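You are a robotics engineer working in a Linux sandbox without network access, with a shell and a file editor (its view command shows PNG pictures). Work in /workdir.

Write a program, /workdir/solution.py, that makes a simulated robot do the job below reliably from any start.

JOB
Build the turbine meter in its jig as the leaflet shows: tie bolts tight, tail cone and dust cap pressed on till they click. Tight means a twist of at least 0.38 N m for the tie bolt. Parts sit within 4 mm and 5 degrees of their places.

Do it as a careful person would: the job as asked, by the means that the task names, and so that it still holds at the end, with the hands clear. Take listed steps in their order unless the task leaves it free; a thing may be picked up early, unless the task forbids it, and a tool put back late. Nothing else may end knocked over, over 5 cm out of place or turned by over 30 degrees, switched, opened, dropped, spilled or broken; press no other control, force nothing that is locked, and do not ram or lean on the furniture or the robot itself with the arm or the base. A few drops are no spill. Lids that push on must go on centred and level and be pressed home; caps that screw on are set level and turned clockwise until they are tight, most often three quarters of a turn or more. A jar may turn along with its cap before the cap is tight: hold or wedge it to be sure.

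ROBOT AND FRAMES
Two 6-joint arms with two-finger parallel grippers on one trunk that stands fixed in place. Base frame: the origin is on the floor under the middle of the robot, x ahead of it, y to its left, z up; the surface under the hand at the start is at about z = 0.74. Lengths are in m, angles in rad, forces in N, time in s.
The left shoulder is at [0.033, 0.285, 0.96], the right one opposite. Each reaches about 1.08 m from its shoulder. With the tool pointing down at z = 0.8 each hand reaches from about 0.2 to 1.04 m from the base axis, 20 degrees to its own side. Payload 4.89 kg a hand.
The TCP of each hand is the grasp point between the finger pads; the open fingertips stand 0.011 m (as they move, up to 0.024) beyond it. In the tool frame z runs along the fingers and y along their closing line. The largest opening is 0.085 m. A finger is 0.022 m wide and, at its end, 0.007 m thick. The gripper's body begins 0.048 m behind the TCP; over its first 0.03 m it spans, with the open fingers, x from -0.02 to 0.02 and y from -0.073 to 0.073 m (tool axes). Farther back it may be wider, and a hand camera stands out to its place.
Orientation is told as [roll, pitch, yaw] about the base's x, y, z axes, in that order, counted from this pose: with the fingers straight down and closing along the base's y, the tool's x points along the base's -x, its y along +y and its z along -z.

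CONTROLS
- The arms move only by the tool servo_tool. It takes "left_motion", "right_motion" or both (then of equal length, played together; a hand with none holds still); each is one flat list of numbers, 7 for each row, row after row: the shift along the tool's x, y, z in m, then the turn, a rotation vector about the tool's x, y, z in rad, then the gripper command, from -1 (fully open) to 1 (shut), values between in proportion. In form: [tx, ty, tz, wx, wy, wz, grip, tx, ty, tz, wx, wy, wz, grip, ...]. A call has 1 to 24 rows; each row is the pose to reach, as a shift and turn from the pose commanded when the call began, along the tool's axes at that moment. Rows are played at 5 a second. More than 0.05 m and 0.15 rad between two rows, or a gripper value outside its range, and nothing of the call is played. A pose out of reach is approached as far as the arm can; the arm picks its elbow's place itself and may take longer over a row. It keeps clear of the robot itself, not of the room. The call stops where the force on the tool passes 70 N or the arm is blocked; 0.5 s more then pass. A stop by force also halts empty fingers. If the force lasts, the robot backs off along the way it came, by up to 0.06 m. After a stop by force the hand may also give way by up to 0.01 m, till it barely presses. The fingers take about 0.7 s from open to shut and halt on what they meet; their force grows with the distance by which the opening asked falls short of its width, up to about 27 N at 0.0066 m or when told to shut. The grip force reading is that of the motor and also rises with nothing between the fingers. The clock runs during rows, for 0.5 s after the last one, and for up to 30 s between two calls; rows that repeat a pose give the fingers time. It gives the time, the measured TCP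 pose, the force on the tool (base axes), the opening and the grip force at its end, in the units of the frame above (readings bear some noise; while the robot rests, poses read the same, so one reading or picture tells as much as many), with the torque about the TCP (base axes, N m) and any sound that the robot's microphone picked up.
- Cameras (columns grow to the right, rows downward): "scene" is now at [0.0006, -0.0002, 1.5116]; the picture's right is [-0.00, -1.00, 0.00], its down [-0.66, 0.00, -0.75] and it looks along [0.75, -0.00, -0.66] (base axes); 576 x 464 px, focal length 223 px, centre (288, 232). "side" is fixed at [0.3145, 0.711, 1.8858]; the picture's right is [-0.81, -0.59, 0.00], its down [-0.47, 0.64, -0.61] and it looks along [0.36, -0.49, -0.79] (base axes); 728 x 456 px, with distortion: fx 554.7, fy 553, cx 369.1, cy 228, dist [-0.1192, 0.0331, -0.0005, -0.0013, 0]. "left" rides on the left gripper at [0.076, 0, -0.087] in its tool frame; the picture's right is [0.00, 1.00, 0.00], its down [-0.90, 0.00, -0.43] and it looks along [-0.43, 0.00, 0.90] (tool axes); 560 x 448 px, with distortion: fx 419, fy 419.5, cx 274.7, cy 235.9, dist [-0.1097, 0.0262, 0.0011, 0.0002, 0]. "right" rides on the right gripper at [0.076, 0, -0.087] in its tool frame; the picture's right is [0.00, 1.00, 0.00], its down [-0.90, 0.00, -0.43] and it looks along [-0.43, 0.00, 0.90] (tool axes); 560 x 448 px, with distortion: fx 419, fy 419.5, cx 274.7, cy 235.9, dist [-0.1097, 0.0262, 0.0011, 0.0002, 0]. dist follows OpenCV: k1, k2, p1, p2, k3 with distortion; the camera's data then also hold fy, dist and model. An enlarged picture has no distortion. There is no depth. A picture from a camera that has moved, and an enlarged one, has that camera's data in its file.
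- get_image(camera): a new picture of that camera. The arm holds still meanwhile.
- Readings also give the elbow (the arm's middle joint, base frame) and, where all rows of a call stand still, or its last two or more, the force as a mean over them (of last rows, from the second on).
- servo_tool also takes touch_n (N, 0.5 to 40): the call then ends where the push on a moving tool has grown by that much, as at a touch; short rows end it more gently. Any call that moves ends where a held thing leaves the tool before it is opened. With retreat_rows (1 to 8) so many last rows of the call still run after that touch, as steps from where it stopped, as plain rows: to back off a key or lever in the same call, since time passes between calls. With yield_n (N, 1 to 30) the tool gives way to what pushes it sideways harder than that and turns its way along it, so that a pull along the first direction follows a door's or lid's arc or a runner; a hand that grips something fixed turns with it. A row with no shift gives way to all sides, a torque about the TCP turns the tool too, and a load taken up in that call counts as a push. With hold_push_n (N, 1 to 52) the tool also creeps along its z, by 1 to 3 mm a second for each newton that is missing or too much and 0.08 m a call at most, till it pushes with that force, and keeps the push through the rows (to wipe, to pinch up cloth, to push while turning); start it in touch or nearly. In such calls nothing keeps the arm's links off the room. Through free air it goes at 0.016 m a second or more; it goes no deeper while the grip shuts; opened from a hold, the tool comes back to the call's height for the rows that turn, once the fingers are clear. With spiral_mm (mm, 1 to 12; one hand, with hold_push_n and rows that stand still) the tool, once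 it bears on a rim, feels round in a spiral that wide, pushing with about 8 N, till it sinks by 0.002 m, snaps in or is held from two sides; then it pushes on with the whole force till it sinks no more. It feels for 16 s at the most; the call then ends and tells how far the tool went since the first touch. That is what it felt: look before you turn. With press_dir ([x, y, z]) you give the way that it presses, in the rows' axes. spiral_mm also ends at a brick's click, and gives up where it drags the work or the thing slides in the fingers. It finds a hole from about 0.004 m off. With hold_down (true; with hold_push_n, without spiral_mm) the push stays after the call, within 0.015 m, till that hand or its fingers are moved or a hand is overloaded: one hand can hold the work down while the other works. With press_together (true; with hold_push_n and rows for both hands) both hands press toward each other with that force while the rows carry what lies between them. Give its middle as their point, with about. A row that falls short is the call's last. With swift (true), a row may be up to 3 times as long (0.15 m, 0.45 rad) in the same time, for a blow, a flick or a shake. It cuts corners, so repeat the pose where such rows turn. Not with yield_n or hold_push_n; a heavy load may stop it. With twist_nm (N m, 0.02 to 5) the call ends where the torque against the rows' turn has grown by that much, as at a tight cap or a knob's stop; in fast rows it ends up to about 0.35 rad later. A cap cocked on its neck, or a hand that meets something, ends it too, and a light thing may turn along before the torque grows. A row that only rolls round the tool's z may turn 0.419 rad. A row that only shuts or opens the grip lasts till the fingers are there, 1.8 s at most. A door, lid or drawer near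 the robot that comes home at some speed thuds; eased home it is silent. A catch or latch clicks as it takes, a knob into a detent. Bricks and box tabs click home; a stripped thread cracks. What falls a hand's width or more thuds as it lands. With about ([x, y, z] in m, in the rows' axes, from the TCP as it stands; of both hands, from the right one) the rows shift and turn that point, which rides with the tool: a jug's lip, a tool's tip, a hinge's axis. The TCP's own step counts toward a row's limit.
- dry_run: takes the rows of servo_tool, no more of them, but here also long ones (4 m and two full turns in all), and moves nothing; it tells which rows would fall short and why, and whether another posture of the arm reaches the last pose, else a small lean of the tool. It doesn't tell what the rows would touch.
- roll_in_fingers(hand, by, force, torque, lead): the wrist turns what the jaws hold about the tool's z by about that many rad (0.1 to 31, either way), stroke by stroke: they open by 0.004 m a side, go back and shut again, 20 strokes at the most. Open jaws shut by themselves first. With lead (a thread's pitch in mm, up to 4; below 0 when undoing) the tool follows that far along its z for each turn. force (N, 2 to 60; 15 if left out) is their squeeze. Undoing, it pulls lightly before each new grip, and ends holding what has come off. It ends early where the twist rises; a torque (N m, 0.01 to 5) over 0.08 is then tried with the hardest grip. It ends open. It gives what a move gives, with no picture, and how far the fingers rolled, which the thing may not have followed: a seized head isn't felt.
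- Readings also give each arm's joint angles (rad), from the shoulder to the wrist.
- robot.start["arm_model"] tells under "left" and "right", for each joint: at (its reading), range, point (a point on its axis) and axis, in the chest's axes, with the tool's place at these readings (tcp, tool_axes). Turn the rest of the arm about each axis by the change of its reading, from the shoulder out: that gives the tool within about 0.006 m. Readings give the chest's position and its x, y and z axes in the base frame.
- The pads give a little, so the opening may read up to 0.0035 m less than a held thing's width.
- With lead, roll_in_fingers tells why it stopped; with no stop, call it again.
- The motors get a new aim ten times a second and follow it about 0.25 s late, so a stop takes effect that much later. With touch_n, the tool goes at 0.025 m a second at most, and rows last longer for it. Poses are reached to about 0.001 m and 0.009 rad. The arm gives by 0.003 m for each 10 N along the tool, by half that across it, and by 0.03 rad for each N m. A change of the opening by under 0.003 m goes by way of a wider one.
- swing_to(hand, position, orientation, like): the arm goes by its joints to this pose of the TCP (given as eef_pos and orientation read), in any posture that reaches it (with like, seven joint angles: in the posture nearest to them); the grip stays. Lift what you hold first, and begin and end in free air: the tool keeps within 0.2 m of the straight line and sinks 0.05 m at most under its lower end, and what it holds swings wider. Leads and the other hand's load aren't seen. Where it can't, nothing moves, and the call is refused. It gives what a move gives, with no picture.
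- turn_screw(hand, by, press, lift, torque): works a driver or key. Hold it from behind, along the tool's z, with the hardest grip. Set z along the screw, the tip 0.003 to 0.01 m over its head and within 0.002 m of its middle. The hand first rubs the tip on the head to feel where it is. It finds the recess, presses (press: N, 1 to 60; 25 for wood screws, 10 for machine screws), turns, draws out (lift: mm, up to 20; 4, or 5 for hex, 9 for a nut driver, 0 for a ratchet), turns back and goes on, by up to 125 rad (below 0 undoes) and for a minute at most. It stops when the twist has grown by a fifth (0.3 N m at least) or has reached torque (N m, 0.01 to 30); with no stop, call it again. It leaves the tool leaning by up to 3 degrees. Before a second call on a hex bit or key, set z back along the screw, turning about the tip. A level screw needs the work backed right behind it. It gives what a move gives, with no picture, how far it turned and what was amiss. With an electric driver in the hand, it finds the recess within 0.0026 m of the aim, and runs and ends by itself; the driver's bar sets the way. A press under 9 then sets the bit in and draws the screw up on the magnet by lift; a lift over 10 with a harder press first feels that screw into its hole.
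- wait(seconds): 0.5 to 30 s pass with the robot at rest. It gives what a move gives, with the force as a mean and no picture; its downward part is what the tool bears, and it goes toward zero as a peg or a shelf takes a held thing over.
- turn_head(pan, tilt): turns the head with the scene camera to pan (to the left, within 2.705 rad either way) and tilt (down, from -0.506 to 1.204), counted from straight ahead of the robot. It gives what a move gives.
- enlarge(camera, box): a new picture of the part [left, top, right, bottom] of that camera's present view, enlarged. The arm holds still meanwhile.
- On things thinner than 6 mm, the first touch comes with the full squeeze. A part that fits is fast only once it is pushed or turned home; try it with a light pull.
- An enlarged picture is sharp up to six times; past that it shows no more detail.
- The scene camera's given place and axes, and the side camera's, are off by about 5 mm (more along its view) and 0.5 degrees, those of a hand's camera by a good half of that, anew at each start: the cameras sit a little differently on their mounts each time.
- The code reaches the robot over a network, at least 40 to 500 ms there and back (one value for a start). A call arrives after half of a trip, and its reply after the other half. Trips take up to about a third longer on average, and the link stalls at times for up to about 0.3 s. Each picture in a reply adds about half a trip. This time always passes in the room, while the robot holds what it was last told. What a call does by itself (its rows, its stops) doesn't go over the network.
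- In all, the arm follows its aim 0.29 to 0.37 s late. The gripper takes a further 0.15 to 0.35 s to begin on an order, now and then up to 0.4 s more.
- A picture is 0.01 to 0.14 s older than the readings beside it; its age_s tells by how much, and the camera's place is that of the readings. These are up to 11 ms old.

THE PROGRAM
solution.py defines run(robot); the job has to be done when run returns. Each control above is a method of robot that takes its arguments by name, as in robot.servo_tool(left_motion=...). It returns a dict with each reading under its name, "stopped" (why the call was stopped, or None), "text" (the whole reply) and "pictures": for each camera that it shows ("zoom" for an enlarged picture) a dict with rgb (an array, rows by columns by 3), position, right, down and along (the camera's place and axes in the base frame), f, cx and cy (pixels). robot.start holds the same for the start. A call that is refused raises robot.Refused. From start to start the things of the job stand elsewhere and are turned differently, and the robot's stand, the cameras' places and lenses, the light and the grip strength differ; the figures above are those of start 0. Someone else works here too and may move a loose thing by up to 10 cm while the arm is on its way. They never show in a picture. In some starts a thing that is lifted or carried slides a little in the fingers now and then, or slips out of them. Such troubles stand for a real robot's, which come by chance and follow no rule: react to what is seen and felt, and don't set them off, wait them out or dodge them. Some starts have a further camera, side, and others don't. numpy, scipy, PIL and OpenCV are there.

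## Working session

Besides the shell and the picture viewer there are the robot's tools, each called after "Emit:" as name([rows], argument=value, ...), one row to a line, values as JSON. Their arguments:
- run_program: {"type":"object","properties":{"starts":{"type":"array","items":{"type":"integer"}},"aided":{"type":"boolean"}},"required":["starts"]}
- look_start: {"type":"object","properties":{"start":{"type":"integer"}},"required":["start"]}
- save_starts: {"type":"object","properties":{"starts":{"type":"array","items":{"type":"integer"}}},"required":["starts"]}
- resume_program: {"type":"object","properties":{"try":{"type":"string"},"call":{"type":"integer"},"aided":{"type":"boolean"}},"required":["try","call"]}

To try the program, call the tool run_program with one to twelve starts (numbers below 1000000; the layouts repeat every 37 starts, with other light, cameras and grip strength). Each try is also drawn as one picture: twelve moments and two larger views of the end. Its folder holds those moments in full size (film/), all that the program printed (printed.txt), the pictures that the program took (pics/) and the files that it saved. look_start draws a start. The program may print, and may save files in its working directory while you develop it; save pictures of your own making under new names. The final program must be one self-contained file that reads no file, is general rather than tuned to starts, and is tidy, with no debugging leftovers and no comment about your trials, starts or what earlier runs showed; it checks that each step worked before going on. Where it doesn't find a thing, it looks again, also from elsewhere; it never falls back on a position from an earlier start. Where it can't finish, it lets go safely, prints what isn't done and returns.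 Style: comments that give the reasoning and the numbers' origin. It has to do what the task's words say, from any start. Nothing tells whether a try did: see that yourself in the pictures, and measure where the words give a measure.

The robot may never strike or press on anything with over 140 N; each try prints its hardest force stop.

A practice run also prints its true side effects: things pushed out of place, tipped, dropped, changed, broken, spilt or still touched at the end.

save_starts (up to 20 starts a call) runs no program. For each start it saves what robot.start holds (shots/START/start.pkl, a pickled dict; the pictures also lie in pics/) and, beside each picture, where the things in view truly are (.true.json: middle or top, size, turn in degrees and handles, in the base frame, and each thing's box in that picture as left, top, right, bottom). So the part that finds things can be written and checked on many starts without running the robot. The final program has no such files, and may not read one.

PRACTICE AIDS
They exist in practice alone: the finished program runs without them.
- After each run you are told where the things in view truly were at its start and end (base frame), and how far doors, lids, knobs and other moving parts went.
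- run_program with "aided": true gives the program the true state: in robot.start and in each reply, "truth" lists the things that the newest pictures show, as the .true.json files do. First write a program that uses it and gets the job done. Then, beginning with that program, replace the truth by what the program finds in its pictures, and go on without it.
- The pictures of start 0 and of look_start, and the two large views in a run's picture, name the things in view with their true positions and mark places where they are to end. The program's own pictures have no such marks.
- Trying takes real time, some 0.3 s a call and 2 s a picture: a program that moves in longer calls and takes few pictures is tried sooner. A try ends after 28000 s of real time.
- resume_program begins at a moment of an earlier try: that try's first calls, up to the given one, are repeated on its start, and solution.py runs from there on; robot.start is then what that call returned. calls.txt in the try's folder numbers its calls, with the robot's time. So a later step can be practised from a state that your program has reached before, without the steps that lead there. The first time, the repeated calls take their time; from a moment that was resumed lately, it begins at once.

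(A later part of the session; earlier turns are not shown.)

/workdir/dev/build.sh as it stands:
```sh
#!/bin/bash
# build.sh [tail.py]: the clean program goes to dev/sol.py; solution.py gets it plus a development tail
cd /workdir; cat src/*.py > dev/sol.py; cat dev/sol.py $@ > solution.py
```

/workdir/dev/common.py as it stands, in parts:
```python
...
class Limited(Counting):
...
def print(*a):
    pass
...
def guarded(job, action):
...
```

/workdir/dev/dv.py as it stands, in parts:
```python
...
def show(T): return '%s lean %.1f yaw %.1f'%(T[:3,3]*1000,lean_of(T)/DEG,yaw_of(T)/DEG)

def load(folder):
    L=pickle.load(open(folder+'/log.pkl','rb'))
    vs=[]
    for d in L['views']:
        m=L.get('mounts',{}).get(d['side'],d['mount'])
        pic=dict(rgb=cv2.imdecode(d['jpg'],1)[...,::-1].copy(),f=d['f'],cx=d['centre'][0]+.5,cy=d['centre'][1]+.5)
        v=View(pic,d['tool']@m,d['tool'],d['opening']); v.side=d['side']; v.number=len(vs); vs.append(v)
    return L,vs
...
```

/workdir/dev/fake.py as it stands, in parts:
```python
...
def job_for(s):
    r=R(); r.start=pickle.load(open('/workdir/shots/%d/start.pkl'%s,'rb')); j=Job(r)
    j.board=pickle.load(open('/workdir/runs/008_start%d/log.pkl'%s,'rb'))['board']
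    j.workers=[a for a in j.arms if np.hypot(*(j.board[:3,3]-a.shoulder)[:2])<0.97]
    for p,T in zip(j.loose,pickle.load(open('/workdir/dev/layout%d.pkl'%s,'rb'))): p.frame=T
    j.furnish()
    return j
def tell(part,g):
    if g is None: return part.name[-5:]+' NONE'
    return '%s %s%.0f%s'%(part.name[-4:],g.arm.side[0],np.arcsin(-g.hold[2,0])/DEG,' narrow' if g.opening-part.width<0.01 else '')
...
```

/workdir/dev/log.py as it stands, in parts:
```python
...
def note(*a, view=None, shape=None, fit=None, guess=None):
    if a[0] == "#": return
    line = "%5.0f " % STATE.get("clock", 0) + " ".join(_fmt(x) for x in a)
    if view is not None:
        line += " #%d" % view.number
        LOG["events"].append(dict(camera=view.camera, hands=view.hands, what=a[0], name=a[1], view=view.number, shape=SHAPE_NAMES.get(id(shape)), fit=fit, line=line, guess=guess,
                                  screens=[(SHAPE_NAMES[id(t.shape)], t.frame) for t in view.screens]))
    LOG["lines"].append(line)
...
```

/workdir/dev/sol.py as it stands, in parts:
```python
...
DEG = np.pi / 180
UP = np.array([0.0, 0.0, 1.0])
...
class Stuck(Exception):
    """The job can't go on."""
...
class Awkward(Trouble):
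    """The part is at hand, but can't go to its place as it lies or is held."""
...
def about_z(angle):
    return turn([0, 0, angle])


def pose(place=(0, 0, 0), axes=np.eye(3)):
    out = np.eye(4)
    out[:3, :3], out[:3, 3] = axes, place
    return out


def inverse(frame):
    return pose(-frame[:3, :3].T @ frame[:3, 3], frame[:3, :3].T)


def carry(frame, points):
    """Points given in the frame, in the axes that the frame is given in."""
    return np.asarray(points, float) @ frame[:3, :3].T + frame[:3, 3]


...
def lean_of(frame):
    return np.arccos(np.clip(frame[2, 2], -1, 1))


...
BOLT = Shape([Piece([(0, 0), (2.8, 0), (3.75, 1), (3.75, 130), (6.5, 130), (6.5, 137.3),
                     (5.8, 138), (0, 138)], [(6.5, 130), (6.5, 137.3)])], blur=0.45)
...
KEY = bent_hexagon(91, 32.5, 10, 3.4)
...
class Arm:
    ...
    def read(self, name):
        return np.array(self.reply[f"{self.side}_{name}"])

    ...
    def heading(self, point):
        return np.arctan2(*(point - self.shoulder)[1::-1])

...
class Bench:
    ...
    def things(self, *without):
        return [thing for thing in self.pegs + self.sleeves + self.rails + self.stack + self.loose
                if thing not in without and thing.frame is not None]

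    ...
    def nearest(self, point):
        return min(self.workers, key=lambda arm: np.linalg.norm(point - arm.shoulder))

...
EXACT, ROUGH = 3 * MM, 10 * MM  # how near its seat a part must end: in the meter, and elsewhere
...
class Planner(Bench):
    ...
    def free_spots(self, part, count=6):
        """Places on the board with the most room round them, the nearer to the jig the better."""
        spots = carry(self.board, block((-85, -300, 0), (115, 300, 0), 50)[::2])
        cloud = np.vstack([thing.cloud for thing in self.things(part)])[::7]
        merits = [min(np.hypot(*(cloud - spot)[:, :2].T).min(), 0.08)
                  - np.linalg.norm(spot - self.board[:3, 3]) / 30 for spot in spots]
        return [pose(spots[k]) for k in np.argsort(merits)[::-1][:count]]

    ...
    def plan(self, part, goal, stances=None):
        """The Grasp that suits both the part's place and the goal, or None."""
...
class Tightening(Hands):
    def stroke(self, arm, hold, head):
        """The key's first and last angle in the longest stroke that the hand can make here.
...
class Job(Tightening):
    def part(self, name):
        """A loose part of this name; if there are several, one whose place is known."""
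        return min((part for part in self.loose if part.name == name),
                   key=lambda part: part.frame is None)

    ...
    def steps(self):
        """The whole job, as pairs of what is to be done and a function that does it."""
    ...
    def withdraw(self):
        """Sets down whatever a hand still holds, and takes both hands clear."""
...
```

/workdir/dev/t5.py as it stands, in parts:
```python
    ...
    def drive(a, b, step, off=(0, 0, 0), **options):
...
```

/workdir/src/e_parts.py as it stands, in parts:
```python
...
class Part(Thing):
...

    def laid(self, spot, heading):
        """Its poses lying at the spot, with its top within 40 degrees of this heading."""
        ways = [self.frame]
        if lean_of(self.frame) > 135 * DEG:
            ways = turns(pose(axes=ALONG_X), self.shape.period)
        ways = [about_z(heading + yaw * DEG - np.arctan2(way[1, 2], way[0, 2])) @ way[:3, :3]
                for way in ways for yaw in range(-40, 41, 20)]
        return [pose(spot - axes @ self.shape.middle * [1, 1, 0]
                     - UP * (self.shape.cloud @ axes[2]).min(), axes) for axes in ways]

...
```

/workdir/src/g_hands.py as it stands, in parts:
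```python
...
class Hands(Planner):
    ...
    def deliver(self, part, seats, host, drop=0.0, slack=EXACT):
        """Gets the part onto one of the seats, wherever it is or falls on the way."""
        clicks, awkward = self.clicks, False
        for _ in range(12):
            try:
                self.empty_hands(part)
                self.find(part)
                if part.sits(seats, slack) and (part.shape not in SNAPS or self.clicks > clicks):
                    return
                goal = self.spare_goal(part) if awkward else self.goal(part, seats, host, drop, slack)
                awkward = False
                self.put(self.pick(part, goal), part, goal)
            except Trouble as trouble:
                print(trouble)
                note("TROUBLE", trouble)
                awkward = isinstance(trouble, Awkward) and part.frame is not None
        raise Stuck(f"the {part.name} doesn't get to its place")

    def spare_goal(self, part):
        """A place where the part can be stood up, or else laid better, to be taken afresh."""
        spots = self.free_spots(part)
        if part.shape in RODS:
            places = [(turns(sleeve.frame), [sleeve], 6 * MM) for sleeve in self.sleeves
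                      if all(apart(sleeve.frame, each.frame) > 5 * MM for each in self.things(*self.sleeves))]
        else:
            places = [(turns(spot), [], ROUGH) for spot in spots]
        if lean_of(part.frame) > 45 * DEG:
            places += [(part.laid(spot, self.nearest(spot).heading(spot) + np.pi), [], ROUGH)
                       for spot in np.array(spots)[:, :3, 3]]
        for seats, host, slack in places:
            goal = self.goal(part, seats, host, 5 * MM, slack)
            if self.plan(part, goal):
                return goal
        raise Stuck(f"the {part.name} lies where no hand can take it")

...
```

```bash
cd /workdir; export OMP_NUM_THREADS=1 OPENBLAS_NUM_THREADS=1; cat > dev/t8.py <<'EOF'

def run(robot):
    robot = Limited(robot); robot.limit = 3900
    job = Job(robot)
    def action():
        try:
            for what, step in job.steps():
                note("STEP", what); step()
        except (Stuck, Trouble) as e:
            note("FAILED", e, traceback.format_exc()[-700:])
            builtins.print("FAILED", what, str(e)[:70])
        job.withdraw()
    guarded(job, action)
EOF
dev/build.sh dev/log.py dev/common.py dev/t8.py; python3 -c "import solution"; cd dev; python3 fake.py 0 3 10; cat fake2.py | head -40; python3 -m pyflakes sol.py 2>&1 | grep -v "'note'\|'brief'" | head
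```

```text
0 6s sket r-0|pool l-0|ener l8|sket l-0|rier l-16|ring r-8|otor r8|ring r-0|cone r-0|sket r-0|sing r-0|llar r-0|sket l-0|ange l8|bolt r8|bolt r-0|bolt r-0| key r60|top  key r30|126|186|186| cap r16| key r60
3 6s sket r-0|pool r-0|ener r-0|sket r-0|rier r-16|ring r-0|otor r-0|ring r-0|cone r-0|sket r-0|sing r-0|llar r-8|sket r-0|ange r-0|bolt r-0|bolt r-0|bolt r-0| key r60|top  key r30|246|246|246| cap r-0| key r60
10 9s sket r-0|pool l-0|ener l-0|sket l-0|rier r16|ring r-0|otor r-0|ring r8|cone r-0|sket r-0|sing r-0|llar r-0|sket l8|ange l16|bolt r-0|bolt r-0|bolt r-0| key r60|top  key r30|186|186|246| cap r-0| key r60
"""Offline: walk the travel paths, and check row limits and clearances."""
from fake import *
from scipy.spatial import cKDTree
def walk(j):
    st=dict(load=None,worst=[],rows=0)
    def play(arm,poses,opening=None,**k):
        arm.asked=arm.asked if opening is None else opening
        cloud=np.vstack([t.cloud for t in j.things()]+[carry(j.board,LEAFLET)]); tree=cKDTree(cloud[::2])
        a=arm.aim; cl=1; ld=1; reach=1; low=[]
        for n,p in enumerate(poses):
            d=inverse(a)@p; assert np.linalg.norm(d[:3,3])<0.05 and np.linalg.norm(turn_vector(d))<0.15,(d,)
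            if apart(a,p)>0.003:
                cl=min(cl,clearance(p,max(arm.asked,0.03),cloud[::3],0.06)); reach=min(reach,arm.posture(p)[0])
                if st['load'] is not None and arm.asked==0:
                    c=carry(p,st['load'][::9]); ld=min(ld,tree.query(c)[0].min()); low.append(c[:,2].min()-j.board[2,3])
            a=p
        st['rows']+=len(poses); st['worst'].append((cl,ld,reach,np.mean(low) if low else np.nan)); arm.aim=poses[-1]
    for arm in j.arms: arm.play=functools.partial(play,arm)
    def deliver(part,seats,host,drop=0.0,slack=EXACT):
        goal=j.goal(part,seats,host,drop,slack); g=j.plan(part,goal)
        if g is None: part.frame=seats[0]; return
        arm,hold,_,seat=g
        j.travel(arm,part.frame@shifted(hold,way_to(part,hold)*HOVER),g.opening)
        arm.aim=shifted(part.frame@hold,UP*HOVER); arm.asked=0; part.frame=None
        over,load=shifted(seat,rising(seat)*(goal.entry+ABOVE))@hold,carry(inverse(hold),part.shape.cloud); st['load']=load
        j.travel(arm,over,below=max(0.025,-(load@np.c_[arm.aim[2,:3],over[2,:3]]).min()))
        arm.aim=shifted(seat@hold,j.way_off(seat,hold)); arm.asked=0.05; part.frame=seat; st['load']=None
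    j.deliver=deliver; j.empty_hands=lambda p:None
    j.pick=lambda part,goal,stances=None: j.plan(part,goal,stances); j.screw_down=lambda *a:True; j.put=lambda *a:None
    for what,step in j.steps()[2:]: step()
    w=np.array(st['worst'])*1000
    print('hand',np.sort(w[:,0])[:4],'load',np.sort(w[:,1])[:4],'reach',np.sort(w[:,2])[:2],'mean height',w[~np.isnan(w[:,3]),3].round(),'rows',st['rows'],flush=True)
for s in map(int,sys.argv[1:]): print(s,end=' '); walk(job_for(s))
python3.13: No module named pyflakes
```

```bash
cd /workdir/dev; export OMP_NUM_THREADS=1 OPENBLAS_NUM_THREADS=1; head -12 fake3.py fake4.py; python3 - <<'EOF'
import pickle,sys
sys.path.insert(0,'.')
from dv import *
for s in range(12):
    B=pickle.load(open('/workdir/runs/008_start%d/log.pkl'%s,'rb'))['board']; print(s,show(B))
EOF
python3 fake2.py 0 3
```

```text
==> fake3.py <==
"""Offline: recovery planning for lying and overturned parts."""
from fake import *
def lying(j,part,rng,over):
    sh=part.shape
    if over: axes=turn([np.pi,0,0])
    elif sh is KEY: axes=turn([rng.choice([-1,1])*np.pi/2,0,0])
    elif sh is BOLT: axes=turn([88.8*DEG,0,0])
    elif sh is HOUSING: axes=turn([84*DEG,0,0])
    elif sh is CARRIER: axes=turn([114*DEG,0,0])
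    elif sh is FLANGE: axes=turn([110*DEG,0,0])@about_z(np.pi/2)
    else: axes=turn([np.pi/2,0,0])
    cloud=np.vstack([t.cloud for t in j.things(part)])[::5]

==> fake4.py <==
"""Offline: recovery planning for lying and overturned parts."""
from fake import *
def lying(j,part,rng,over):
    sh=part.shape
    if over: axes=turn([np.pi,0,0])
    elif sh is KEY: axes=turn([rng.choice([-1,1])*np.pi/2,0,0])
    elif sh is BOLT: axes=turn([88.8*DEG,0,0])
    elif sh is HOUSING: axes=turn([84*DEG,0,0])
    elif sh is CARRIER: axes=turn([114*DEG,0,0])
    elif sh is FLANGE: axes=turn([110*DEG,0,0])@about_z(np.pi/2)
    else: axes=turn([np.pi/2,0,0])
    cloud=np.vstack([t.cloud for t in j.things(part)])[::5]
0 [785.07 -45.02 747.86] lean 0.0 yaw -0.0
1 [834.97   5.08 747.36] lean 0.0 yaw 0.0
2 [835.05 -95.05 747.76] lean 0.0 yaw -0.1
3 [ 594.23 -515.91  747.62] lean 0.0 yaw -44.9
4 [835.02   5.04 747.95] lean 0.0 yaw 0.0
5 [834.98   5.05 747.95] lean 0.0 yaw -0.0
6 [785.08 -45.07 748.25] lean 0.0 yaw -0.0
7 [785.07 -44.76 748.25] lean 0.0 yaw 0.0
8 [835.1    5.07 748.56] lean 0.0 yaw -0.1
9 [835.03   5.03 748.2 ] lean 0.0 yaw -0.1
10 [785.01 -94.99 747.72] lean 0.0 yaw 0.0
11 [ 784.98 -145.1   747.95] lean 0.0 yaw -0.0
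0 hand [16.32 16.36 17.67 19.13] load [15.03 15.13 16.84 18.86] reach [ 6.19 17.24] mean height [ 86.  80.  81.  86.  81. 110. 134. 134. 147. 134. 145. 147. 144. 120. 168. 168. 143. 107. 176. 113.] rows 707
3 hand [16.36 16.36 17.75 19.44] load [15.01 15.21 15.96 19.98] reach [ 9.09 11.95] mean height [ 86.  81.  81.  86.  81. 125. 134. 128. 141. 134. 150. 141. 145. 121. 168. 168. 143. 110. 157. 116.] rows 608
```

```bash
cd /workdir/dev; export OMP_NUM_THREADS=1 OPENBLAS_NUM_THREADS=1; cat > fake5.py <<'EOF'
from fake import *
def moved(s,yaw,x,y):
    j=job_for(s); B=pose(about_z(yaw*DEG)@[x,y,0]+[0,0,0.748],about_z(yaw*DEG)); M=B@inverse(j.board)
    for t in j.things(): t.frame=M@t.frame
    j.board=B; j.workers=[a for a in j.arms if np.hypot(*(j.board[:3,3]-a.shoulder)[:2])<0.97]
    return j
def check(j):
    out=[]
    def deliver(part,seats,host,drop=0.0,slack=EXACT):
        goal=j.goal(part,seats,host,drop,slack); g=j.plan(part,goal)
        if g is None: out.append(tell(part,g))
        part.frame=g.seat if g else seats[0]
    j.deliver=deliver; j.empty_hands=lambda p:None
    def pick(part,goal,stances=None):
        g=j.plan(part,goal,stances); out.append('top '+tell(part,g))
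        if g is None: raise Stuck('top')
        return g
    def screw_down(drive,key,bolt,mark,wanted):
        a,b=j.stroke(drive.arm,drive.hold,pose(carry(bolt.frame,UP*BOLT.height))); out.append('%.0f'%((a-b)/DEG)); return True
    j.pick=pick; j.screw_down=screw_down; j.put=lambda *a:None
    for what,step in j.steps()[2:]:
        try: step()
        except Stuck as e: out.append(str(e))
    return out
if __name__=='__main__':
  for yaw in map(int,sys.argv[1:]):
    for x in (0.785,0.835):
      for y in (-0.145,-0.045,0.055):
        j=moved(3 if yaw<0 else 0,yaw,x,y); print(yaw,x,y,[a.side[0] for a in j.workers],'|'.join(check(j)),flush=True)
EOF
(python3 fake5.py 45 > /tmp/a.txt &  python3 fake5.py -45 0 > /tmp/b.txt; wait); cat /tmp/a.txt /tmp/b.txt
```

```text
45 0.785 -0.145 ['l'] x key NONE|top  key l30|246|246|246|x key NONE
45 0.785 -0.045 ['l'] aring NONE|x key NONE|top  key l30|246|246|246|x key NONE
45 0.785 0.055 ['l'] top  key l30|246|246|246
45 0.835 -0.145 ['l'] x key NONE|top  key l30|246|246|246|x key NONE
45 0.835 -0.045 ['l'] x key NONE|top  key l30|246|246|246|x key NONE
45 0.835 0.055 ['l'] x key NONE|top  key l30|246|246|246
-45 0.785 -0.145 ['r'] top  key r30|246|246|246
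-45 0.785 -0.045 ['r'] top  key r30|246|246|246
-45 0.785 0.055 ['r'] top  key r30|246|246|246
-45 0.835 -0.145 ['r'] top  key r30|246|246|246
-45 0.835 -0.045 ['r'] top  key r30|246|246|246
-45 0.835 0.055 ['r'] top  key r30|246|246|246
0 0.785 -0.145 ['l', 'r'] top  key r30|186|246|246
0 0.785 -0.045 ['l', 'r'] top  key r30|126|186|186
0 0.785 0.055 ['l', 'r'] top  key r30|126|126|186
0 0.835 -0.145 ['l', 'r'] top  key r30|126|186|186
0 0.835 -0.045 ['l', 'r'] top  key r30|126|126|186
0 0.835 0.055 ['l', 'r'] top  key r30|66|126|126
```

```bash
cd /workdir; export OMP_NUM_THREADS=1 OPENBLAS_NUM_THREADS=1; python3 - <<'EOF'
p='src/g_hands.py'; s=open(p).read()
s=s.replace('''                goal = self.spare_goal(part) if awkward else self.goal(part, seats, host, drop, slack)
''','''                goal = (self.spare_goal(part, seats[0]) if awkward
                        else self.goal(part, seats, host, drop, slack))
''')
s=s.replace('''    def spare_goal(self, part):
        """A place where the part can be stood up, or else laid better, to be taken afresh."""
        spots = self.free_spots(part)
''','''    def spare_goal(self, part, seat):
        """A place on its way to seat where the part can be stood up or laid, to be taken afresh."""
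        def laying(way):
            return [(part.laid(way, spot, self.nearest(spot).heading(spot) + np.pi), [], ROUGH)
                    for spot in np.array(spots)[:, :3, 3]]

        spots = self.free_spots(part)
''')
s=s.replace('''            places += [(part.laid(spot, self.nearest(spot).heading(spot) + np.pi), [], ROUGH)
                       for spot in np.array(spots)[:, :3, 3]]
''','''            places += laying(part.frame)
        elif lean_of(seat) > 45 * DEG:
            places = laying(seat) + places
''')
open(p,'w').write(s)
p='src/e_parts.py'; s=open(p).read()
s=s.replace('''    def laid(self, spot, heading):
        """Its poses lying at the spot, with its top within 40 degrees of this heading."""
        ways = [self.frame]
        if lean_of(self.frame) > 135 * DEG:
''','''    def laid(self, like, spot, heading):
        """Its poses lying like this at the spot, with its top within 40 degrees of the heading."""
        ways = [like]
        if lean_of(like) > 135 * DEG:
''')
open(p,'w').write(s)
EOF
dev/build.sh dev/log.py dev/common.py dev/t8.py; cd dev; cat > fake6.py <<'EOF'
from fake5 import *
def check(j):
    out=[]; st={}
    def pick(part,goal,stances=None):
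        g=j.plan(part,goal,stances)
        if g is None: out.append(tell(part,g)); raise Awkward('none')
        if part.shape is KEY: out.append(tell(part,g))
        return g
    def put(g,part,goal): part.frame=g.seat; j.arms[0].clicks+=1
    def screw_down(drive,key,bolt,mark,wanted):
        a,b=j.stroke(drive.arm,drive.hold,pose(carry(bolt.frame,UP*BOLT.height))); out.append('%.0f'%((a-b)/DEG)); return True
    j.pick=pick; j.screw_down=screw_down; j.put=put; j.empty_hands=lambda p:None
    sol.print=lambda *a:None
    for what,step in j.steps()[2:]:
        try: step()
        except Stuck as e: out.append(str(e))
    return out
for x in map(float,sys.argv[1:]):
      for y in (-0.145,-0.045,0.055):
        j=moved(0,45,x,y); print(x,y,[a.side[0] for a in j.workers],'|'.join(check(j)),flush=True)
EOF
(python3 fake6.py 0.785 > /tmp/a.txt &  python3 fake6.py 0.835 > /tmp/b.txt; wait); cat /tmp/a.txt /tmp/b.txt
```

```text
0.785 -0.145 ['l'] x key NONE| key l-90|x key NONE| key l-90|x key NONE| key l-90|x key NONE| key l-90|x key NONE| key l-90|x key NONE| key l-90|the hex key doesn't get to its place| key l-90
0.785 -0.045 ['l'] aring NONE|the bearing lies where no hand can take it|aring NONE|the bearing lies where no hand can take it|x key NONE| key l-90|x key NONE| key l-90|x key NONE| key l-90|x key NONE| key l-90|x key NONE| key l-90|x key NONE| key l-90|the hex key doesn't get to its place| key l-90
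0.785 0.055 ['l']  key l60| key l30|246|246|246| key l60
0.835 -0.145 ['l'] x key NONE|the hex key lies where no hand can take it
0.835 -0.045 ['l'] x key NONE| key l-90|x key NONE| key l-90|x key NONE| key l-90|x key NONE| key l-90|x key NONE| key l-90|x key NONE| key l-90|the hex key doesn't get to its place| key l-90
0.835 0.055 ['l'] x key NONE| key l-90|x key NONE| key l-90|x key NONE| key l-90|x key NONE| key l-90|x key NONE| key l-90|x key NONE| key l-90|the hex key doesn't get to its place| key l-90
```

Emit:
run_program(starts=[12,13,14,15,16,17,18,19,20,21,22,23])

```text
start 12: the program ran to its end; ended at 2523 s after 1052 calls; force stops 0; side effects: none; picture: runs/018_start12/film.png
truly, at the start (base frame, m): green gasket middle [0.705, 0.205, 0.759], turned -90.0 degrees; green gasket middle [0.705, 0.123, 0.759], turned -90.0 degrees; green gasket middle [0.787, 0.205, 0.759], turned -90.0 degrees; green gasket middle [0.787, 0.123, 0.759], turned -90.0 degrees; inlet spool middle [0.672, 0.349, 0.768], turned -148.0 degrees; flow straightener middle [0.635, 0.093, 0.755], turned 148.0 degrees; shaft carrier middle [0.797, 0.385, 0.776], turned -131.0 degrees; ball bearing middle [0.635, 0.253, 0.744], turned 94.0 degrees; ball bearing middle [0.643, 0.152, 0.744], turned -61.0 degrees; rotor middle [0.627, -0.153, 0.747], turned 93.0 degrees; clear housing middle [0.709, -0.13, 0.778], turned -62.0 degrees; pick-up collar middle [0.685, -0.229, 0.755], turned -70.0 degrees; outlet flange middle [0.933, 0.308, 0.766], turned 12.0 degrees; tail cone middle [0.939, 0.035, 0.757], turned -27.0 degrees; tie bolt middle [0.835, -0.23, 0.817], turned -90.0 degrees; tie bolt middle [0.835, -0.275, 0.817], turned -90.0 degrees
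truly, at the end (base frame, m): green gasket middle [0.786, 0.005, 0.816], turned -107.0 degrees; green gasket middle [0.785, 0.005, 0.764], turned -106.0 degrees; green gasket middle [0.786, 0.004, 0.87], turned -106.0 degrees; green gasket middle [0.786, 0.005, 0.798], turned -91.0 degrees; inlet spool middle [0.785, 0.005, 0.786], turned -163.0 degrees; flow straightener middle [0.786, 0.004, 0.791], turned 134.0 degrees; shaft carrier middle [0.785, 0.005, 0.832], turned -161.0 degrees; ball bearing middle [0.786, 0.005, 0.83], turned 84.0 degrees; ball bearing middle [0.786, 0.005, 0.852], turned -77.0 degrees; rotor middle [0.786, 0.005, 0.841], turned 100.0 degrees; clear housing middle [0.786, 0.005, 0.848], turned -48.0 degrees; pick-up collar middle [0.776, 0.004, 0.835], turned -91.0 degrees; outlet flange middle [0.78, 0.014, 0.89], turned 29.0 degrees; tail cone middle [0.785, 0.005, 0.865], turned -28.0 degrees; tie bolt middle [0.828, 0.004, 0.823], turned -80.0 degrees; tie bolt middle [0.764, 0.042, 0.823], turned -20.0 degrees
done 2523

start 13: the program ran to its end; ended at 61 s after 21 calls; force stops 0; side effects: none; picture: runs/018_start13/film.png
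truly, at the start (base frame, m): green gasket middle [0.705, 0.105, 0.759], turned -90.0 degrees; green gasket middle [0.705, 0.023, 0.759], turned -90.0 degrees; green gasket middle [0.787, 0.105, 0.759], turned -90.0 degrees; green gasket middle [0.787, 0.023, 0.759], turned -90.0 degrees; inlet spool middle [0.647, 0.222, 0.767], turned 88.0 degrees; flow straightener middle [0.74, -0.273, 0.763], turned -12.0 degrees; shaft carrier middle [0.747, 0.235, 0.78], turned 38.0 degrees; ball bearing middle [0.848, -0.286, 0.752], turned 74.0 degrees; ball bearing middle [0.945, -0.249, 0.752], turned 124.0 degrees; rotor middle [0.753, -0.343, 0.755], turned -35.0 degrees; clear housing middle [0.67, -0.393, 0.778], turned -54.0 degrees; pick-up collar middle [0.778, -0.521, 0.747], turned 105.0 degrees; outlet flange middle [0.915, 0.217, 0.766], turned -178.0 degrees; tail cone middle [0.635, -0.26, 0.749], turned -173.0 degrees; tie bolt middle [0.835, -0.33, 0.817], turned -90.0 degrees; tie bolt middle [0.835, -0.375, 0.817], turned -90.0 degrees
truly, at the end (base frame, m): green gasket middle [0.705, 0.105, 0.759], turned -90.0 degrees; green gasket middle [0.705, 0.023, 0.759], turned -90.0 degrees; green gasket middle [0.787, 0.105, 0.759], turned -90.0 degrees; green gasket middle [0.787, 0.023, 0.759], turned -90.0 degrees; inlet spool middle [0.647, 0.222, 0.767], turned 88.0 degrees; flow straightener middle [0.74, -0.273, 0.763], turned -12.0 degrees; shaft carrier middle [0.747, 0.235, 0.78], turned 38.0 degrees; ball bearing middle [0.848, -0.286, 0.752], turned 74.0 degrees; ball bearing middle [0.945, -0.249, 0.752], turned 124.0 degrees; rotor middle [0.753, -0.343, 0.755], turned -35.0 degrees; clear housing middle [0.67, -0.393, 0.778], turned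 -54.0 degrees; pick-up collar middle [0.778, -0.521, 0.747], turned 105.0 degrees; outlet flange middle [0.915, 0.217, 0.766], turned -178.0 degrees; tail cone middle [0.635, -0.26, 0.749], turned -173.0 degrees; tie bolt middle [0.835, -0.33, 0.817], turned -90.0 degrees; tie bolt middle [0.835, -0.375, 0.817], turned -90.0 degrees
FAILED find the jig the jig can't be found
done 58

start 14: the program ran to its end; ended at 63 s after 21 calls; force stops 0; side effects: none; picture: runs/018_start14/film.png
truly, at the start (base frame, m): green gasket middle [0.755, 0.205, 0.759], turned -90.0 degrees; green gasket middle [0.755, 0.123, 0.759], turned -90.0 degrees; green gasket middle [0.837, 0.205, 0.759], turned -90.0 degrees; green gasket middle [0.837, 0.123, 0.759], turned -90.0 degrees; inlet spool middle [0.698, 0.28, 0.767], turned 93.0 degrees; flow straightener middle [0.707, 0.054, 0.763], turned 72.0 degrees; shaft carrier middle [0.953, 0.186, 0.78], turned 14.0 degrees; ball bearing middle [1.003, 0.11, 0.752], turned 34.0 degrees; ball bearing middle [0.805, 0.26, 0.752], turned -138.0 degrees; rotor middle [0.802, -0.127, 0.755], turned -73.0 degrees; clear housing middle [0.784, -0.413, 0.77], turned 120.0 degrees; pick-up collar middle [0.813, -0.281, 0.755], turned -77.0 degrees; outlet flange middle [0.976, 0.329, 0.766], turned 113.0 degrees; tail cone middle [0.929, -0.209, 0.757], turned 107.0 degrees; tie bolt middle [0.885, -0.23, 0.817], turned -90.0 degrees; tie bolt middle [0.885, -0.275, 0.817], turned -90.0 degrees
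truly, at the end (base frame, m): green gasket middle [0.755, 0.205, 0.759], turned -90.0 degrees; green gasket middle [0.755, 0.123, 0.759], turned -90.0 degrees; green gasket middle [0.837, 0.205, 0.759], turned -90.0 degrees; green gasket middle [0.837, 0.123, 0.759], turned -90.0 degrees; inlet spool middle [0.698, 0.28, 0.767], turned 93.0 degrees; flow straightener middle [0.707, 0.054, 0.763], turned 72.0 degrees; shaft carrier middle [0.953, 0.186, 0.78], turned 14.0 degrees; ball bearing middle [1.003, 0.11, 0.752], turned 34.0 degrees; ball bearing middle [0.805, 0.26, 0.752], turned -138.0 degrees; rotor middle [0.802, -0.127, 0.755], turned -73.0 degrees; clear housing middle [0.784, -0.413, 0.77], turned 120.0 degrees; pick-up collar middle [0.813, -0.281, 0.755], turned -77.0 degrees; outlet flange middle [0.976, 0.329, 0.766], turned 113.0 degrees; tail cone middle [0.929, -0.209, 0.757], turned 107.0 degrees; tie bolt middle [0.885, -0.23, 0.817], turned -90.0 degrees; tie bolt middle [0.885, -0.275, 0.817], turned -90.0 degrees
FAILED find the jig the jig can't be found
done 60

start 15: the program ran to its end; ended at 1015 s after 425 calls; force stops 0; side effects: none; picture: runs/018_start15/film.png
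truly, at the start (base frame, m): green gasket middle [0.805, 0.105, 0.759], turned -90.0 degrees; green gasket middle [0.805, 0.023, 0.759], turned -90.0 degrees; green gasket middle [0.887, 0.105, 0.759], turned -90.0 degrees; green gasket middle [0.887, 0.023, 0.759], turned -90.0 degrees; inlet spool middle [0.777, 0.202, 0.768], turned 136.0 degrees; flow straightener middle [0.797, -0.081, 0.763], turned 157.0 degrees; shaft carrier middle [0.879, 0.174, 0.78], turned 171.0 degrees; ball bearing middle [1.007, -0.232, 0.752], turned 7.0 degrees; ball bearing middle [0.746, 0.002, 0.744], turned -43.0 degrees; rotor middle [1.03, -0.057, 0.755], turned 125.0 degrees; clear housing middle [0.791, -0.321, 0.778], turned 96.0 degrees; pick-up collar middle [0.946, -0.514, 0.747], turned 125.0 degrees; outlet flange middle [0.83, 0.316, 0.761], turned -85.0 degrees; tail cone middle [0.745, 0.099, 0.749], turned -161.0 degrees; tie bolt middle [0.935, -0.33, 0.817], turned -90.0 degrees; tie bolt middle [0.935, -0.375, 0.817], turned -90.0 degrees
truly, at the end (base frame, m): green gasket middle [0.886, -0.094, 0.816], turned -103.0 degrees; green gasket middle [0.885, -0.095, 0.764], turned -90.0 degrees; green gasket middle [0.887, -0.094, 0.87], turned -102.0 degrees; green gasket middle [0.886, -0.095, 0.798], turned -103.0 degrees; inlet spool middle [0.886, -0.095, 0.786], turned 121.0 degrees; flow straightener middle [0.886, -0.095, 0.791], turned 160.0 degrees; shaft carrier middle [0.886, -0.095, 0.832], turned -172.0 degrees; ball bearing middle [0.887, -0.095, 0.852], turned 9.0 degrees; ball bearing middle [0.887, -0.095, 0.83], turned -90.0 degrees; rotor middle [0.887, -0.095, 0.841], turned 94.0 degrees; clear housing middle [0.887, -0.095, 0.848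], turned 113.0 degrees; pick-up collar middle [0.877, -0.095, 0.835], turned -88.0 degrees; outlet flange middle [0.897, -0.095, 0.89], turned -90.0 degrees; tail cone middle [0.886, -0.095, 0.865], turned 110.0 degrees; tie bolt middle [0.929, -0.095, 0.83], turned -75.0 degrees; tie bolt middle [0.864, -0.058, 0.83], turned -30.0 degrees
FAILED tighten the tie bolts the hex key lies where no hand can take it
done 1015

start 16: the program ran to its end; ended at 2112 s after 934 calls; force stops 0; side effects: none; picture: runs/018_start16/film.png
truly, at the start (base frame, m): green gasket middle [0.705, 0.155, 0.759], turned -90.0 degrees; green gasket middle [0.705, 0.073, 0.759], turned -90.0 degrees; green gasket middle [0.787, 0.155, 0.759], turned -90.0 degrees; green gasket middle [0.787, 0.073, 0.759], turned -90.0 degrees; inlet spool middle [0.669, 0.26, 0.768], turned 2.0 degrees; flow straightener middle [0.946, 0.193, 0.763], turned -89.0 degrees; shaft carrier middle [0.975, 0.349, 0.772], turned -50.0 degrees; ball bearing middle [0.622, 0.013, 0.744], turned -138.0 degrees; ball bearing middle [0.669, -0.049, 0.752], turned 100.0 degrees; rotor middle [0.779, -0.257, 0.755], turned 167.0 degrees; clear housing middle [0.66, -0.284, 0.778], turned -9.0 degrees; pick-up collar middle [0.709, -0.401, 0.755], turned 25.0 degrees; outlet flange middle [0.811, 0.244, 0.766], turned 93.0 degrees; tail cone middle [0.626, -0.203, 0.749], turned -69.0 degrees; tie bolt middle [0.835, -0.28, 0.817], turned -90.0 degrees; tie bolt middle [0.835, -0.325, 0.817], turned -90.0 degrees
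truly, at the end (base frame, m): green gasket middle [0.786, -0.044, 0.816], turned -105.0 degrees; green gasket middle [0.785, -0.045, 0.764], turned -105.0 degrees; green gasket middle [0.785, -0.043, 0.87], turned -106.0 degrees; green gasket middle [0.786, -0.045, 0.798], turned -105.0 degrees; inlet spool middle [0.785, -0.045, 0.786], turned -28.0 degrees; flow straightener middle [0.785, -0.044, 0.791], turned -119.0 degrees; shaft carrier middle [0.785, -0.044, 0.832], turned -65.0 degrees; ball bearing middle [0.785, -0.044, 0.83], turned -153.0 degrees; ball bearing middle [0.785, -0.044, 0.852], turned 103.0 degrees; rotor middle [0.785, -0.044, 0.841], turned 169.0 degrees; clear housing middle [0.786, -0.044, 0.848], turned 6.0 degrees; pick-up collar middle [0.776, -0.043, 0.835], turned -90.0 degrees; outlet flange middle [0.78, -0.035, 0.89], turned 29.0 degrees; tail cone middle [0.785, -0.044, 0.865], turned -53.0 degrees; tie bolt middle [0.828, -0.046, 0.823], turned -64.0 degrees; tie bolt middle [0.764, -0.008, 0.823], turned -93.0 degrees
done 2112

start 17: the program ran to its end; ended at 416 s after 171 calls; force stops 0; side effects: none; picture: runs/018_start17/film.png
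truly, at the start (base frame, m): green gasket middle [0.755, 0.055, 0.759], turned -90.0 degrees; green gasket middle [0.755, -0.027, 0.759], turned -90.0 degrees; green gasket middle [0.837, 0.055, 0.759], turned -90.0 degrees; green gasket middle [0.837, -0.027, 0.759], turned -90.0 degrees; inlet spool middle [0.768, 0.228, 0.765], turned 141.0 degrees; flow straightener middle [0.946, -0.145, 0.763], turned -145.0 degrees; shaft carrier middle [0.906, 0.047, 0.78], turned 76.0 degrees; ball bearing middle [0.763, -0.182, 0.752], turned 54.0 degrees; ball bearing middle [0.974, -0.427, 0.752], turned -47.0 degrees; rotor middle [0.695, -0.3, 0.751], turned -21.0 degrees; clear housing middle [0.798, -0.326, 0.778], turned 31.0 degrees; pick-up collar middle [0.801, -0.583, 0.747], turned -50.0 degrees; outlet flange middle [0.917, 0.244, 0.763], turned -11.0 degrees; tail cone middle [0.72, -0.083, 0.757], turned 147.0 degrees; tie bolt middle [0.885, -0.38, 0.817], turned -90.0 degrees; tie bolt middle [0.885, -0.425, 0.817], turned -90.0 degrees
truly, at the end (base frame, m): green gasket middle [0.755, 0.055, 0.759], turned -90.0 degrees; green gasket middle [0.834, -0.145, 0.764], turned -90.0 degrees; green gasket middle [0.837, 0.055, 0.759], turned -90.0 degrees; green gasket middle [0.834, -0.145, 0.798], turned -90.0 degrees; inlet spool middle [0.834, -0.145, 0.786], turned 110.0 degrees; flow straightener middle [0.834, -0.145, 0.791], turned -146.0 degrees; shaft carrier middle [0.834, -0.144, 0.832], turned 61.0 degrees; ball bearing middle [0.834, -0.144, 0.83], turned 61.0 degrees; ball bearing middle [0.974, -0.427, 0.752], turned -47.0 degrees; rotor middle [0.834, -0.144, 0.841], turned 0.0 degrees; clear housing middle [0.798, -0.326, 0.778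], turned 31.0 degrees; pick-up collar middle [0.801, -0.583, 0.747], turned -50.0 degrees; outlet flange middle [0.917, 0.244, 0.763], turned -11.0 degrees; tail cone middle [0.72, -0.083, 0.757], turned 147.0 degrees; tie bolt middle [0.885, -0.38, 0.817], turned -90.0 degrees; tie bolt middle [0.885, -0.425, 0.817], turned -90.0 degrees
FAILED fit the bearing the bearing lies where no hand can take it
done 415

start 18: the program ran to its end; ended at 2498 s after 1009 calls; force stops 0; side effects: none; picture: runs/018_start18/film.png
truly, at the start (base frame, m): green gasket middle [0.705, 0.155, 0.759], turned -90.0 degrees; green gasket middle [0.705, 0.073, 0.759], turned -90.0 degrees; green gasket middle [0.787, 0.155, 0.759], turned -90.0 degrees; green gasket middle [0.787, 0.073, 0.759], turned -90.0 degrees; inlet spool middle [0.837, 0.336, 0.764], turned -45.0 degrees; flow straightener middle [0.776, 0.233, 0.763], turned 25.0 degrees; shaft carrier middle [0.714, 0.348, 0.772], turned 30.0 degrees; ball bearing middle [0.622, -0.025, 0.744], turned 176.0 degrees; ball bearing middle [0.812, -0.185, 0.752], turned 121.0 degrees; rotor middle [0.913, -0.245, 0.755], turned 76.0 degrees; clear housing middle [0.698, -0.114, 0.778], turned 53.0 degrees; pick-up collar middle [0.758, -0.354, 0.755], turned 40.0 degrees; outlet flange middle [0.889, 0.183, 0.766], turned 77.0 degrees; tail cone middle [0.945, -0.148, 0.757], turned 10.0 degrees; tie bolt middle [0.835, -0.28, 0.817], turned -90.0 degrees; tie bolt middle [0.835, -0.325, 0.817], turned -90.0 degrees
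truly, at the end (base frame, m): green gasket middle [0.785, -0.045, 0.816], turned -106.0 degrees; green gasket middle [0.785, -0.045, 0.764], turned -106.0 degrees; green gasket middle [0.784, -0.045, 0.87], turned -106.0 degrees; green gasket middle [0.785, -0.045, 0.798], turned -106.0 degrees; inlet spool middle [0.785, -0.045, 0.786], turned -92.0 degrees; flow straightener middle [0.785, -0.044, 0.791], turned -4.0 degrees; shaft carrier middle [0.785, -0.045, 0.832], turned -47.0 degrees; ball bearing middle [0.784, -0.045, 0.852], turned -168.0 degrees; ball bearing middle [0.784, -0.045, 0.83], turned 119.0 degrees; rotor middle [0.784, -0.045, 0.841], turned 89.0 degrees; clear housing middle [0.784, -0.045, 0.848], turned 52.0 degrees; pick-up collar middle [0.774, -0.045, 0.835], turned -91.0 degrees; outlet flange middle [0.779, -0.035, 0.89], turned 29.0 degrees; tail cone middle [0.785, -0.045, 0.865], turned 10.0 degrees; tie bolt middle [0.828, -0.046, 0.823], turned -66.0 degrees; tie bolt middle [0.764, -0.007, 0.823], turned -93.0 degrees
done 2497

start 19: the program ran to its end; ended at 898 s after 331 calls; force stops 0; side effects: none; picture: runs/018_start19/film.png
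truly, at the start (base frame, m): green gasket middle [0.705, 0.155, 0.759], turned -90.0 degrees; green gasket middle [0.705, 0.073, 0.759], turned -90.0 degrees; green gasket middle [0.787, 0.155, 0.759], turned -90.0 degrees; green gasket middle [0.787, 0.073, 0.759], turned -90.0 degrees; inlet spool middle [0.716, 0.386, 0.76], turned 25.0 degrees; flow straightener middle [0.906, 0.1, 0.763], turned -147.0 degrees; shaft carrier middle [0.74, 0.292, 0.78], turned 142.0 degrees; ball bearing middle [0.726, 0.222, 0.752], turned -175.0 degrees; ball bearing middle [0.648, 0.187, 0.748], turned 89.0 degrees; rotor middle [0.753, -0.187, 0.755], turned 44.0 degrees; clear housing middle [0.692, -0.269, 0.778], turned 96.0 degrees; pick-up collar middle [0.758, -0.457, 0.747], turned 149.0 degrees; outlet flange middle [0.894, 0.256, 0.766], turned -144.0 degrees; tail cone middle [0.83, -0.219, 0.757], turned 174.0 degrees; tie bolt middle [0.835, -0.28, 0.817], turned -90.0 degrees; tie bolt middle [0.835, -0.325, 0.817], turned -90.0 degrees
truly, at the end (base frame, m): green gasket middle [0.705, 0.155, 0.759], turned -90.0 degrees; green gasket middle [0.785, -0.045, 0.764], turned -105.0 degrees; green gasket middle [0.787, 0.155, 0.759], turned -90.0 degrees; green gasket middle [0.785, -0.045, 0.798], turned -105.0 degrees; inlet spool middle [0.785, -0.045, 0.786], turned -19.0 degrees; flow straightener middle [0.785, -0.045, 0.791], turned -161.0 degrees; shaft carrier middle [0.785, -0.045, 0.832], turned -174.0 degrees; ball bearing middle [0.785, -0.046, 0.83], turned 158.0 degrees; ball bearing middle [0.648, 0.187, 0.748], turned 89.0 degrees; rotor middle [0.785, -0.045, 0.841], turned 44.0 degrees; clear housing middle [0.692, -0.269, 0.778],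 turned 96.0 degrees; pick-up collar middle [0.758, -0.457, 0.747], turned 149.0 degrees; outlet flange middle [0.894, 0.256, 0.766], turned -144.0 degrees; tail cone middle [0.83, -0.219, 0.757], turned 174.0 degrees; tie bolt middle [0.835, -0.28, 0.817], turned -90.0 degrees; tie bolt middle [0.835, -0.325, 0.817], turned -90.0 degrees
FAILED fit the bearing the bearing can't be found
done 897

start 20: the program ran to its end; ended at 2830 s after 1038 calls; force stops 0; side effects: none; picture: runs/018_start20/film.png
truly, at the start (base frame, m): green gasket middle [0.755, 0.055, 0.759], turned -90.0 degrees; green gasket middle [0.755, -0.027, 0.759], turned -90.0 degrees; green gasket middle [0.837, 0.055, 0.759], turned -90.0 degrees; green gasket middle [0.837, -0.027, 0.759], turned -90.0 degrees; inlet spool middle [0.762, 0.307, 0.76], turned 57.0 degrees; flow straightener middle [0.767, 0.144, 0.763], turned -157.0 degrees; shaft carrier middle [0.86, 0.282, 0.772], turned -140.0 degrees; ball bearing middle [0.951, 0.051, 0.752], turned -141.0 degrees; ball bearing middle [0.708, -0.251, 0.752], turned -28.0 degrees; rotor middle [0.689, -0.01, 0.751], turned -90.0 degrees; clear housing middle [0.825, -0.24, 0.778], turned 13.0 degrees; pick-up collar middle [0.746, -0.42, 0.755], turned -136.0 degrees; outlet flange middle [1.028, 0.167, 0.763], turned -41.0 degrees; tail cone middle [0.89, -0.058, 0.757], turned -138.0 degrees; tie bolt middle [0.885, -0.38, 0.817], turned -90.0 degrees; tie bolt middle [0.885, -0.425, 0.817], turned -90.0 degrees
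truly, at the end (base frame, m): green gasket middle [0.835, -0.144, 0.816], turned -106.0 degrees; green gasket middle [0.835, -0.145, 0.764], turned -90.0 degrees; green gasket middle [0.835, -0.144, 0.87], turned -106.0 degrees; green gasket middle [0.835, -0.145, 0.798], turned -91.0 degrees; inlet spool middle [0.835, -0.145, 0.786], turned 26.0 degrees; flow straightener middle [0.836, -0.144, 0.791], turned -177.0 degrees; shaft carrier middle [0.835, -0.144, 0.832], turned -170.0 degrees; ball bearing middle [0.835, -0.144, 0.852], turned -151.0 degrees; ball bearing middle [0.835, -0.144, 0.83], turned -15.0 degrees; rotor middle [0.835, -0.144, 0.841], turned -91.0 degrees; clear housing middle [0.835, -0.144, 0.848], turned -3.0 degrees; pick-up collar middle [0.826, -0.144, 0.835], turned -91.0 degrees; outlet flange middle [0.846, -0.145, 0.89], turned -90.0 degrees; tail cone middle [0.835, -0.144, 0.865], turned -139.0 degrees; tie bolt middle [0.878, -0.146, 0.823], turned -65.0 degrees; tie bolt middle [0.814, -0.107, 0.823], turned -94.0 degrees
done 2829

start 21: the program ran to its end; ended at 2848 s after 1202 calls; force stops 0; side effects: none; picture: runs/018_start21/film.png
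truly, at the start (base frame, m): green gasket middle [0.755, 0.205, 0.759], turned -90.0 degrees; green gasket middle [0.755, 0.123, 0.759], turned -90.0 degrees; green gasket middle [0.837, 0.205, 0.759], turned -90.0 degrees; green gasket middle [0.837, 0.123, 0.759], turned -90.0 degrees; inlet spool middle [0.723, 0.28, 0.768], turned -136.0 degrees; flow straightener middle [0.818, 0.283, 0.763], turned 160.0 degrees; shaft carrier middle [0.772, 0.454, 0.772], turned -114.0 degrees; ball bearing middle [0.931, 0.165, 0.752], turned 38.0 degrees; ball bearing middle [0.876, 0.265, 0.752], turned 59.0 degrees; rotor middle [0.865, -0.112, 0.755], turned -23.0 degrees; clear housing middle [0.957, -0.121, 0.778], turned -139.0 degrees; pick-up collar middle [0.754, -0.369, 0.753], turned 17.0 degrees; outlet flange middle [0.965, 0.318, 0.766], turned -172.0 degrees; tail cone middle [0.782, -0.003, 0.757], turned 89.0 degrees; tie bolt middle [0.885, -0.23, 0.817], turned -90.0 degrees; tie bolt middle [0.885, -0.275, 0.817], turned -90.0 degrees
truly, at the end (base frame, m): green gasket middle [0.835, 0.004, 0.816], turned -105.0 degrees; green gasket middle [0.835, 0.004, 0.764], turned -107.0 degrees; green gasket middle [0.836, 0.004, 0.87], turned -106.0 degrees; green gasket middle [0.835, 0.004, 0.798], turned -92.0 degrees; inlet spool middle [0.835, 0.004, 0.786], turned -152.0 degrees; flow straightener middle [0.835, 0.004, 0.791], turned 144.0 degrees; shaft carrier middle [0.835, 0.004, 0.832], turned -73.0 degrees; ball bearing middle [0.835, 0.004, 0.852], turned -5.0 degrees; ball bearing middle [0.835, 0.004, 0.83], turned 48.0 degrees; rotor middle [0.835, 0.004, 0.841], turned -19.0 degrees; clear housing middle [0.835, 0.004, 0.848], turned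 -141.0 degrees; pick-up collar middle [0.825, 0.004, 0.835], turned -92.0 degrees; outlet flange middle [0.83, -0.005, 0.89], turned 149.0 degrees; tail cone middle [0.835, 0.004, 0.865], turned 88.0 degrees; tie bolt middle [0.878, 0.004, 0.823], turned -79.0 degrees; tie bolt middle [0.813, 0.042, 0.823], turned -20.0 degrees
FAILED put the hex key back the hex key lies where no hand can take it
done 2848

start 22: the program ran to its end; ended at 2418 s after 961 calls; force stops 0; side effects: none; picture: runs/018_start22/film.png
truly, at the start (base frame, m): green gasket middle [0.705, 0.055, 0.759], turned -90.0 degrees; green gasket middle [0.705, -0.027, 0.759], turned -90.0 degrees; green gasket middle [0.787, 0.055, 0.759], turned -90.0 degrees; green gasket middle [0.787, -0.027, 0.759], turned -90.0 degrees; inlet spool middle [0.632, -0.08, 0.764], turned -4.0 degrees; flow straightener middle [0.794, 0.193, 0.763], turned 103.0 degrees; shaft carrier middle [0.685, 0.21, 0.78], turned -23.0 degrees; ball bearing middle [0.63, -0.152, 0.744], turned -75.0 degrees; ball bearing middle [0.776, -0.221, 0.752], turned 92.0 degrees; rotor middle [0.622, -0.315, 0.747], turned 157.0 degrees; clear housing middle [0.693, -0.225, 0.778], turned -70.0 degrees; pick-up collar middle [0.863, -0.27, 0.755], turned -8.0 degrees; outlet flange middle [0.95, 0.168, 0.766], turned -75.0 degrees; tail cone middle [0.634, -0.459, 0.748], turned -89.0 degrees; tie bolt middle [0.835, -0.38, 0.817], turned -90.0 degrees; tie bolt middle [0.835, -0.425, 0.817], turned -90.0 degrees
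truly, at the end (base frame, m): green gasket middle [0.786, -0.146, 0.816], turned -105.0 degrees; green gasket middle [0.785, -0.146, 0.764], turned -89.0 degrees; green gasket middle [0.786, -0.147, 0.87], turned -107.0 degrees; green gasket middle [0.785, -0.146, 0.798], turned -92.0 degrees; inlet spool middle [0.785, -0.146, 0.786], turned -3.0 degrees; flow straightener middle [0.785, -0.146, 0.791], turned 71.0 degrees; shaft carrier middle [0.785, -0.146, 0.832], turned -39.0 degrees; ball bearing middle [0.786, -0.147, 0.83], turned -77.0 degrees; ball bearing middle [0.785, -0.146, 0.852], turned 169.0 degrees; rotor middle [0.785, -0.146, 0.841], turned 171.0 degrees; clear housing middle [0.786, -0.146, 0.848], turned -56.0 degrees; pick-up collar middle [0.776, -0.147, 0.835], turned -91.0 degrees; outlet flange middle [0.796, -0.146, 0.89], turned -91.0 degrees; tail cone middle [0.785, -0.146, 0.865], turned -169.0 degrees; tie bolt middle [0.828, -0.146, 0.823], turned -63.0 degrees; tie bolt middle [0.764, -0.108, 0.823], turned -84.0 degrees
done 2417

start 23: the program ran to its end; ended at 55 s after 21 calls; force stops 0; side effects: none; picture: runs/018_start23/film.png
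truly, at the start (base frame, m): green gasket middle [0.705, 0.155, 0.759], turned -90.0 degrees; green gasket middle [0.705, 0.073, 0.759], turned -90.0 degrees; green gasket middle [0.787, 0.155, 0.759], turned -90.0 degrees; green gasket middle [0.787, 0.073, 0.759], turned -90.0 degrees; inlet spool middle [0.638, 0.294, 0.765], turned 147.0 degrees; flow straightener middle [0.718, 0.305, 0.763], turned 167.0 degrees; shaft carrier middle [0.66, -0.013, 0.78], turned 50.0 degrees; ball bearing middle [0.96, 0.049, 0.748], turned 88.0 degrees; ball bearing middle [0.866, -0.125, 0.752], turned -114.0 degrees; rotor middle [0.746, -0.467, 0.747], turned -156.0 degrees; clear housing middle [0.685, -0.109, 0.778], turned -12.0 degrees; pick-up collar middle [0.681, -0.341, 0.755], turned 75.0 degrees; outlet flange middle [0.909, 0.312, 0.767], turned -134.0 degrees; tail cone middle [0.918, -0.1, 0.757], turned -107.0 degrees; tie bolt middle [0.835, -0.28, 0.817], turned -90.0 degrees; tie bolt middle [0.835, -0.325, 0.817], turned -90.0 degrees
truly, at the end (base frame, m): green gasket middle [0.705, 0.155, 0.759], turned -90.0 degrees; green gasket middle [0.705, 0.073, 0.759], turned -90.0 degrees; green gasket middle [0.787, 0.155, 0.759], turned -90.0 degrees; green gasket middle [0.787, 0.073, 0.759], turned -90.0 degrees; inlet spool middle [0.638, 0.294, 0.765], turned 147.0 degrees; flow straightener middle [0.718, 0.305, 0.763], turned 167.0 degrees; shaft carrier middle [0.66, -0.013, 0.78], turned 50.0 degrees; ball bearing middle [0.96, 0.049, 0.748], turned 88.0 degrees; ball bearing middle [0.866, -0.125, 0.752], turned -114.0 degrees; rotor middle [0.746, -0.467, 0.747], turned -156.0 degrees; clear housing middle [0.685, -0.109, 0.778], turned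 -12.0 degrees; pick-up collar middle [0.681, -0.341, 0.755], turned 75.0 degrees; outlet flange middle [0.909, 0.312, 0.767], turned -134.0 degrees; tail cone middle [0.918, -0.1, 0.757], turned -107.0 degrees; tie bolt middle [0.835, -0.28, 0.817], turned -90.0 degrees; tie bolt middle [0.835, -0.325, 0.817], turned -90.0 degrees
FAILED find the jig the jig can't be found
done 53
```

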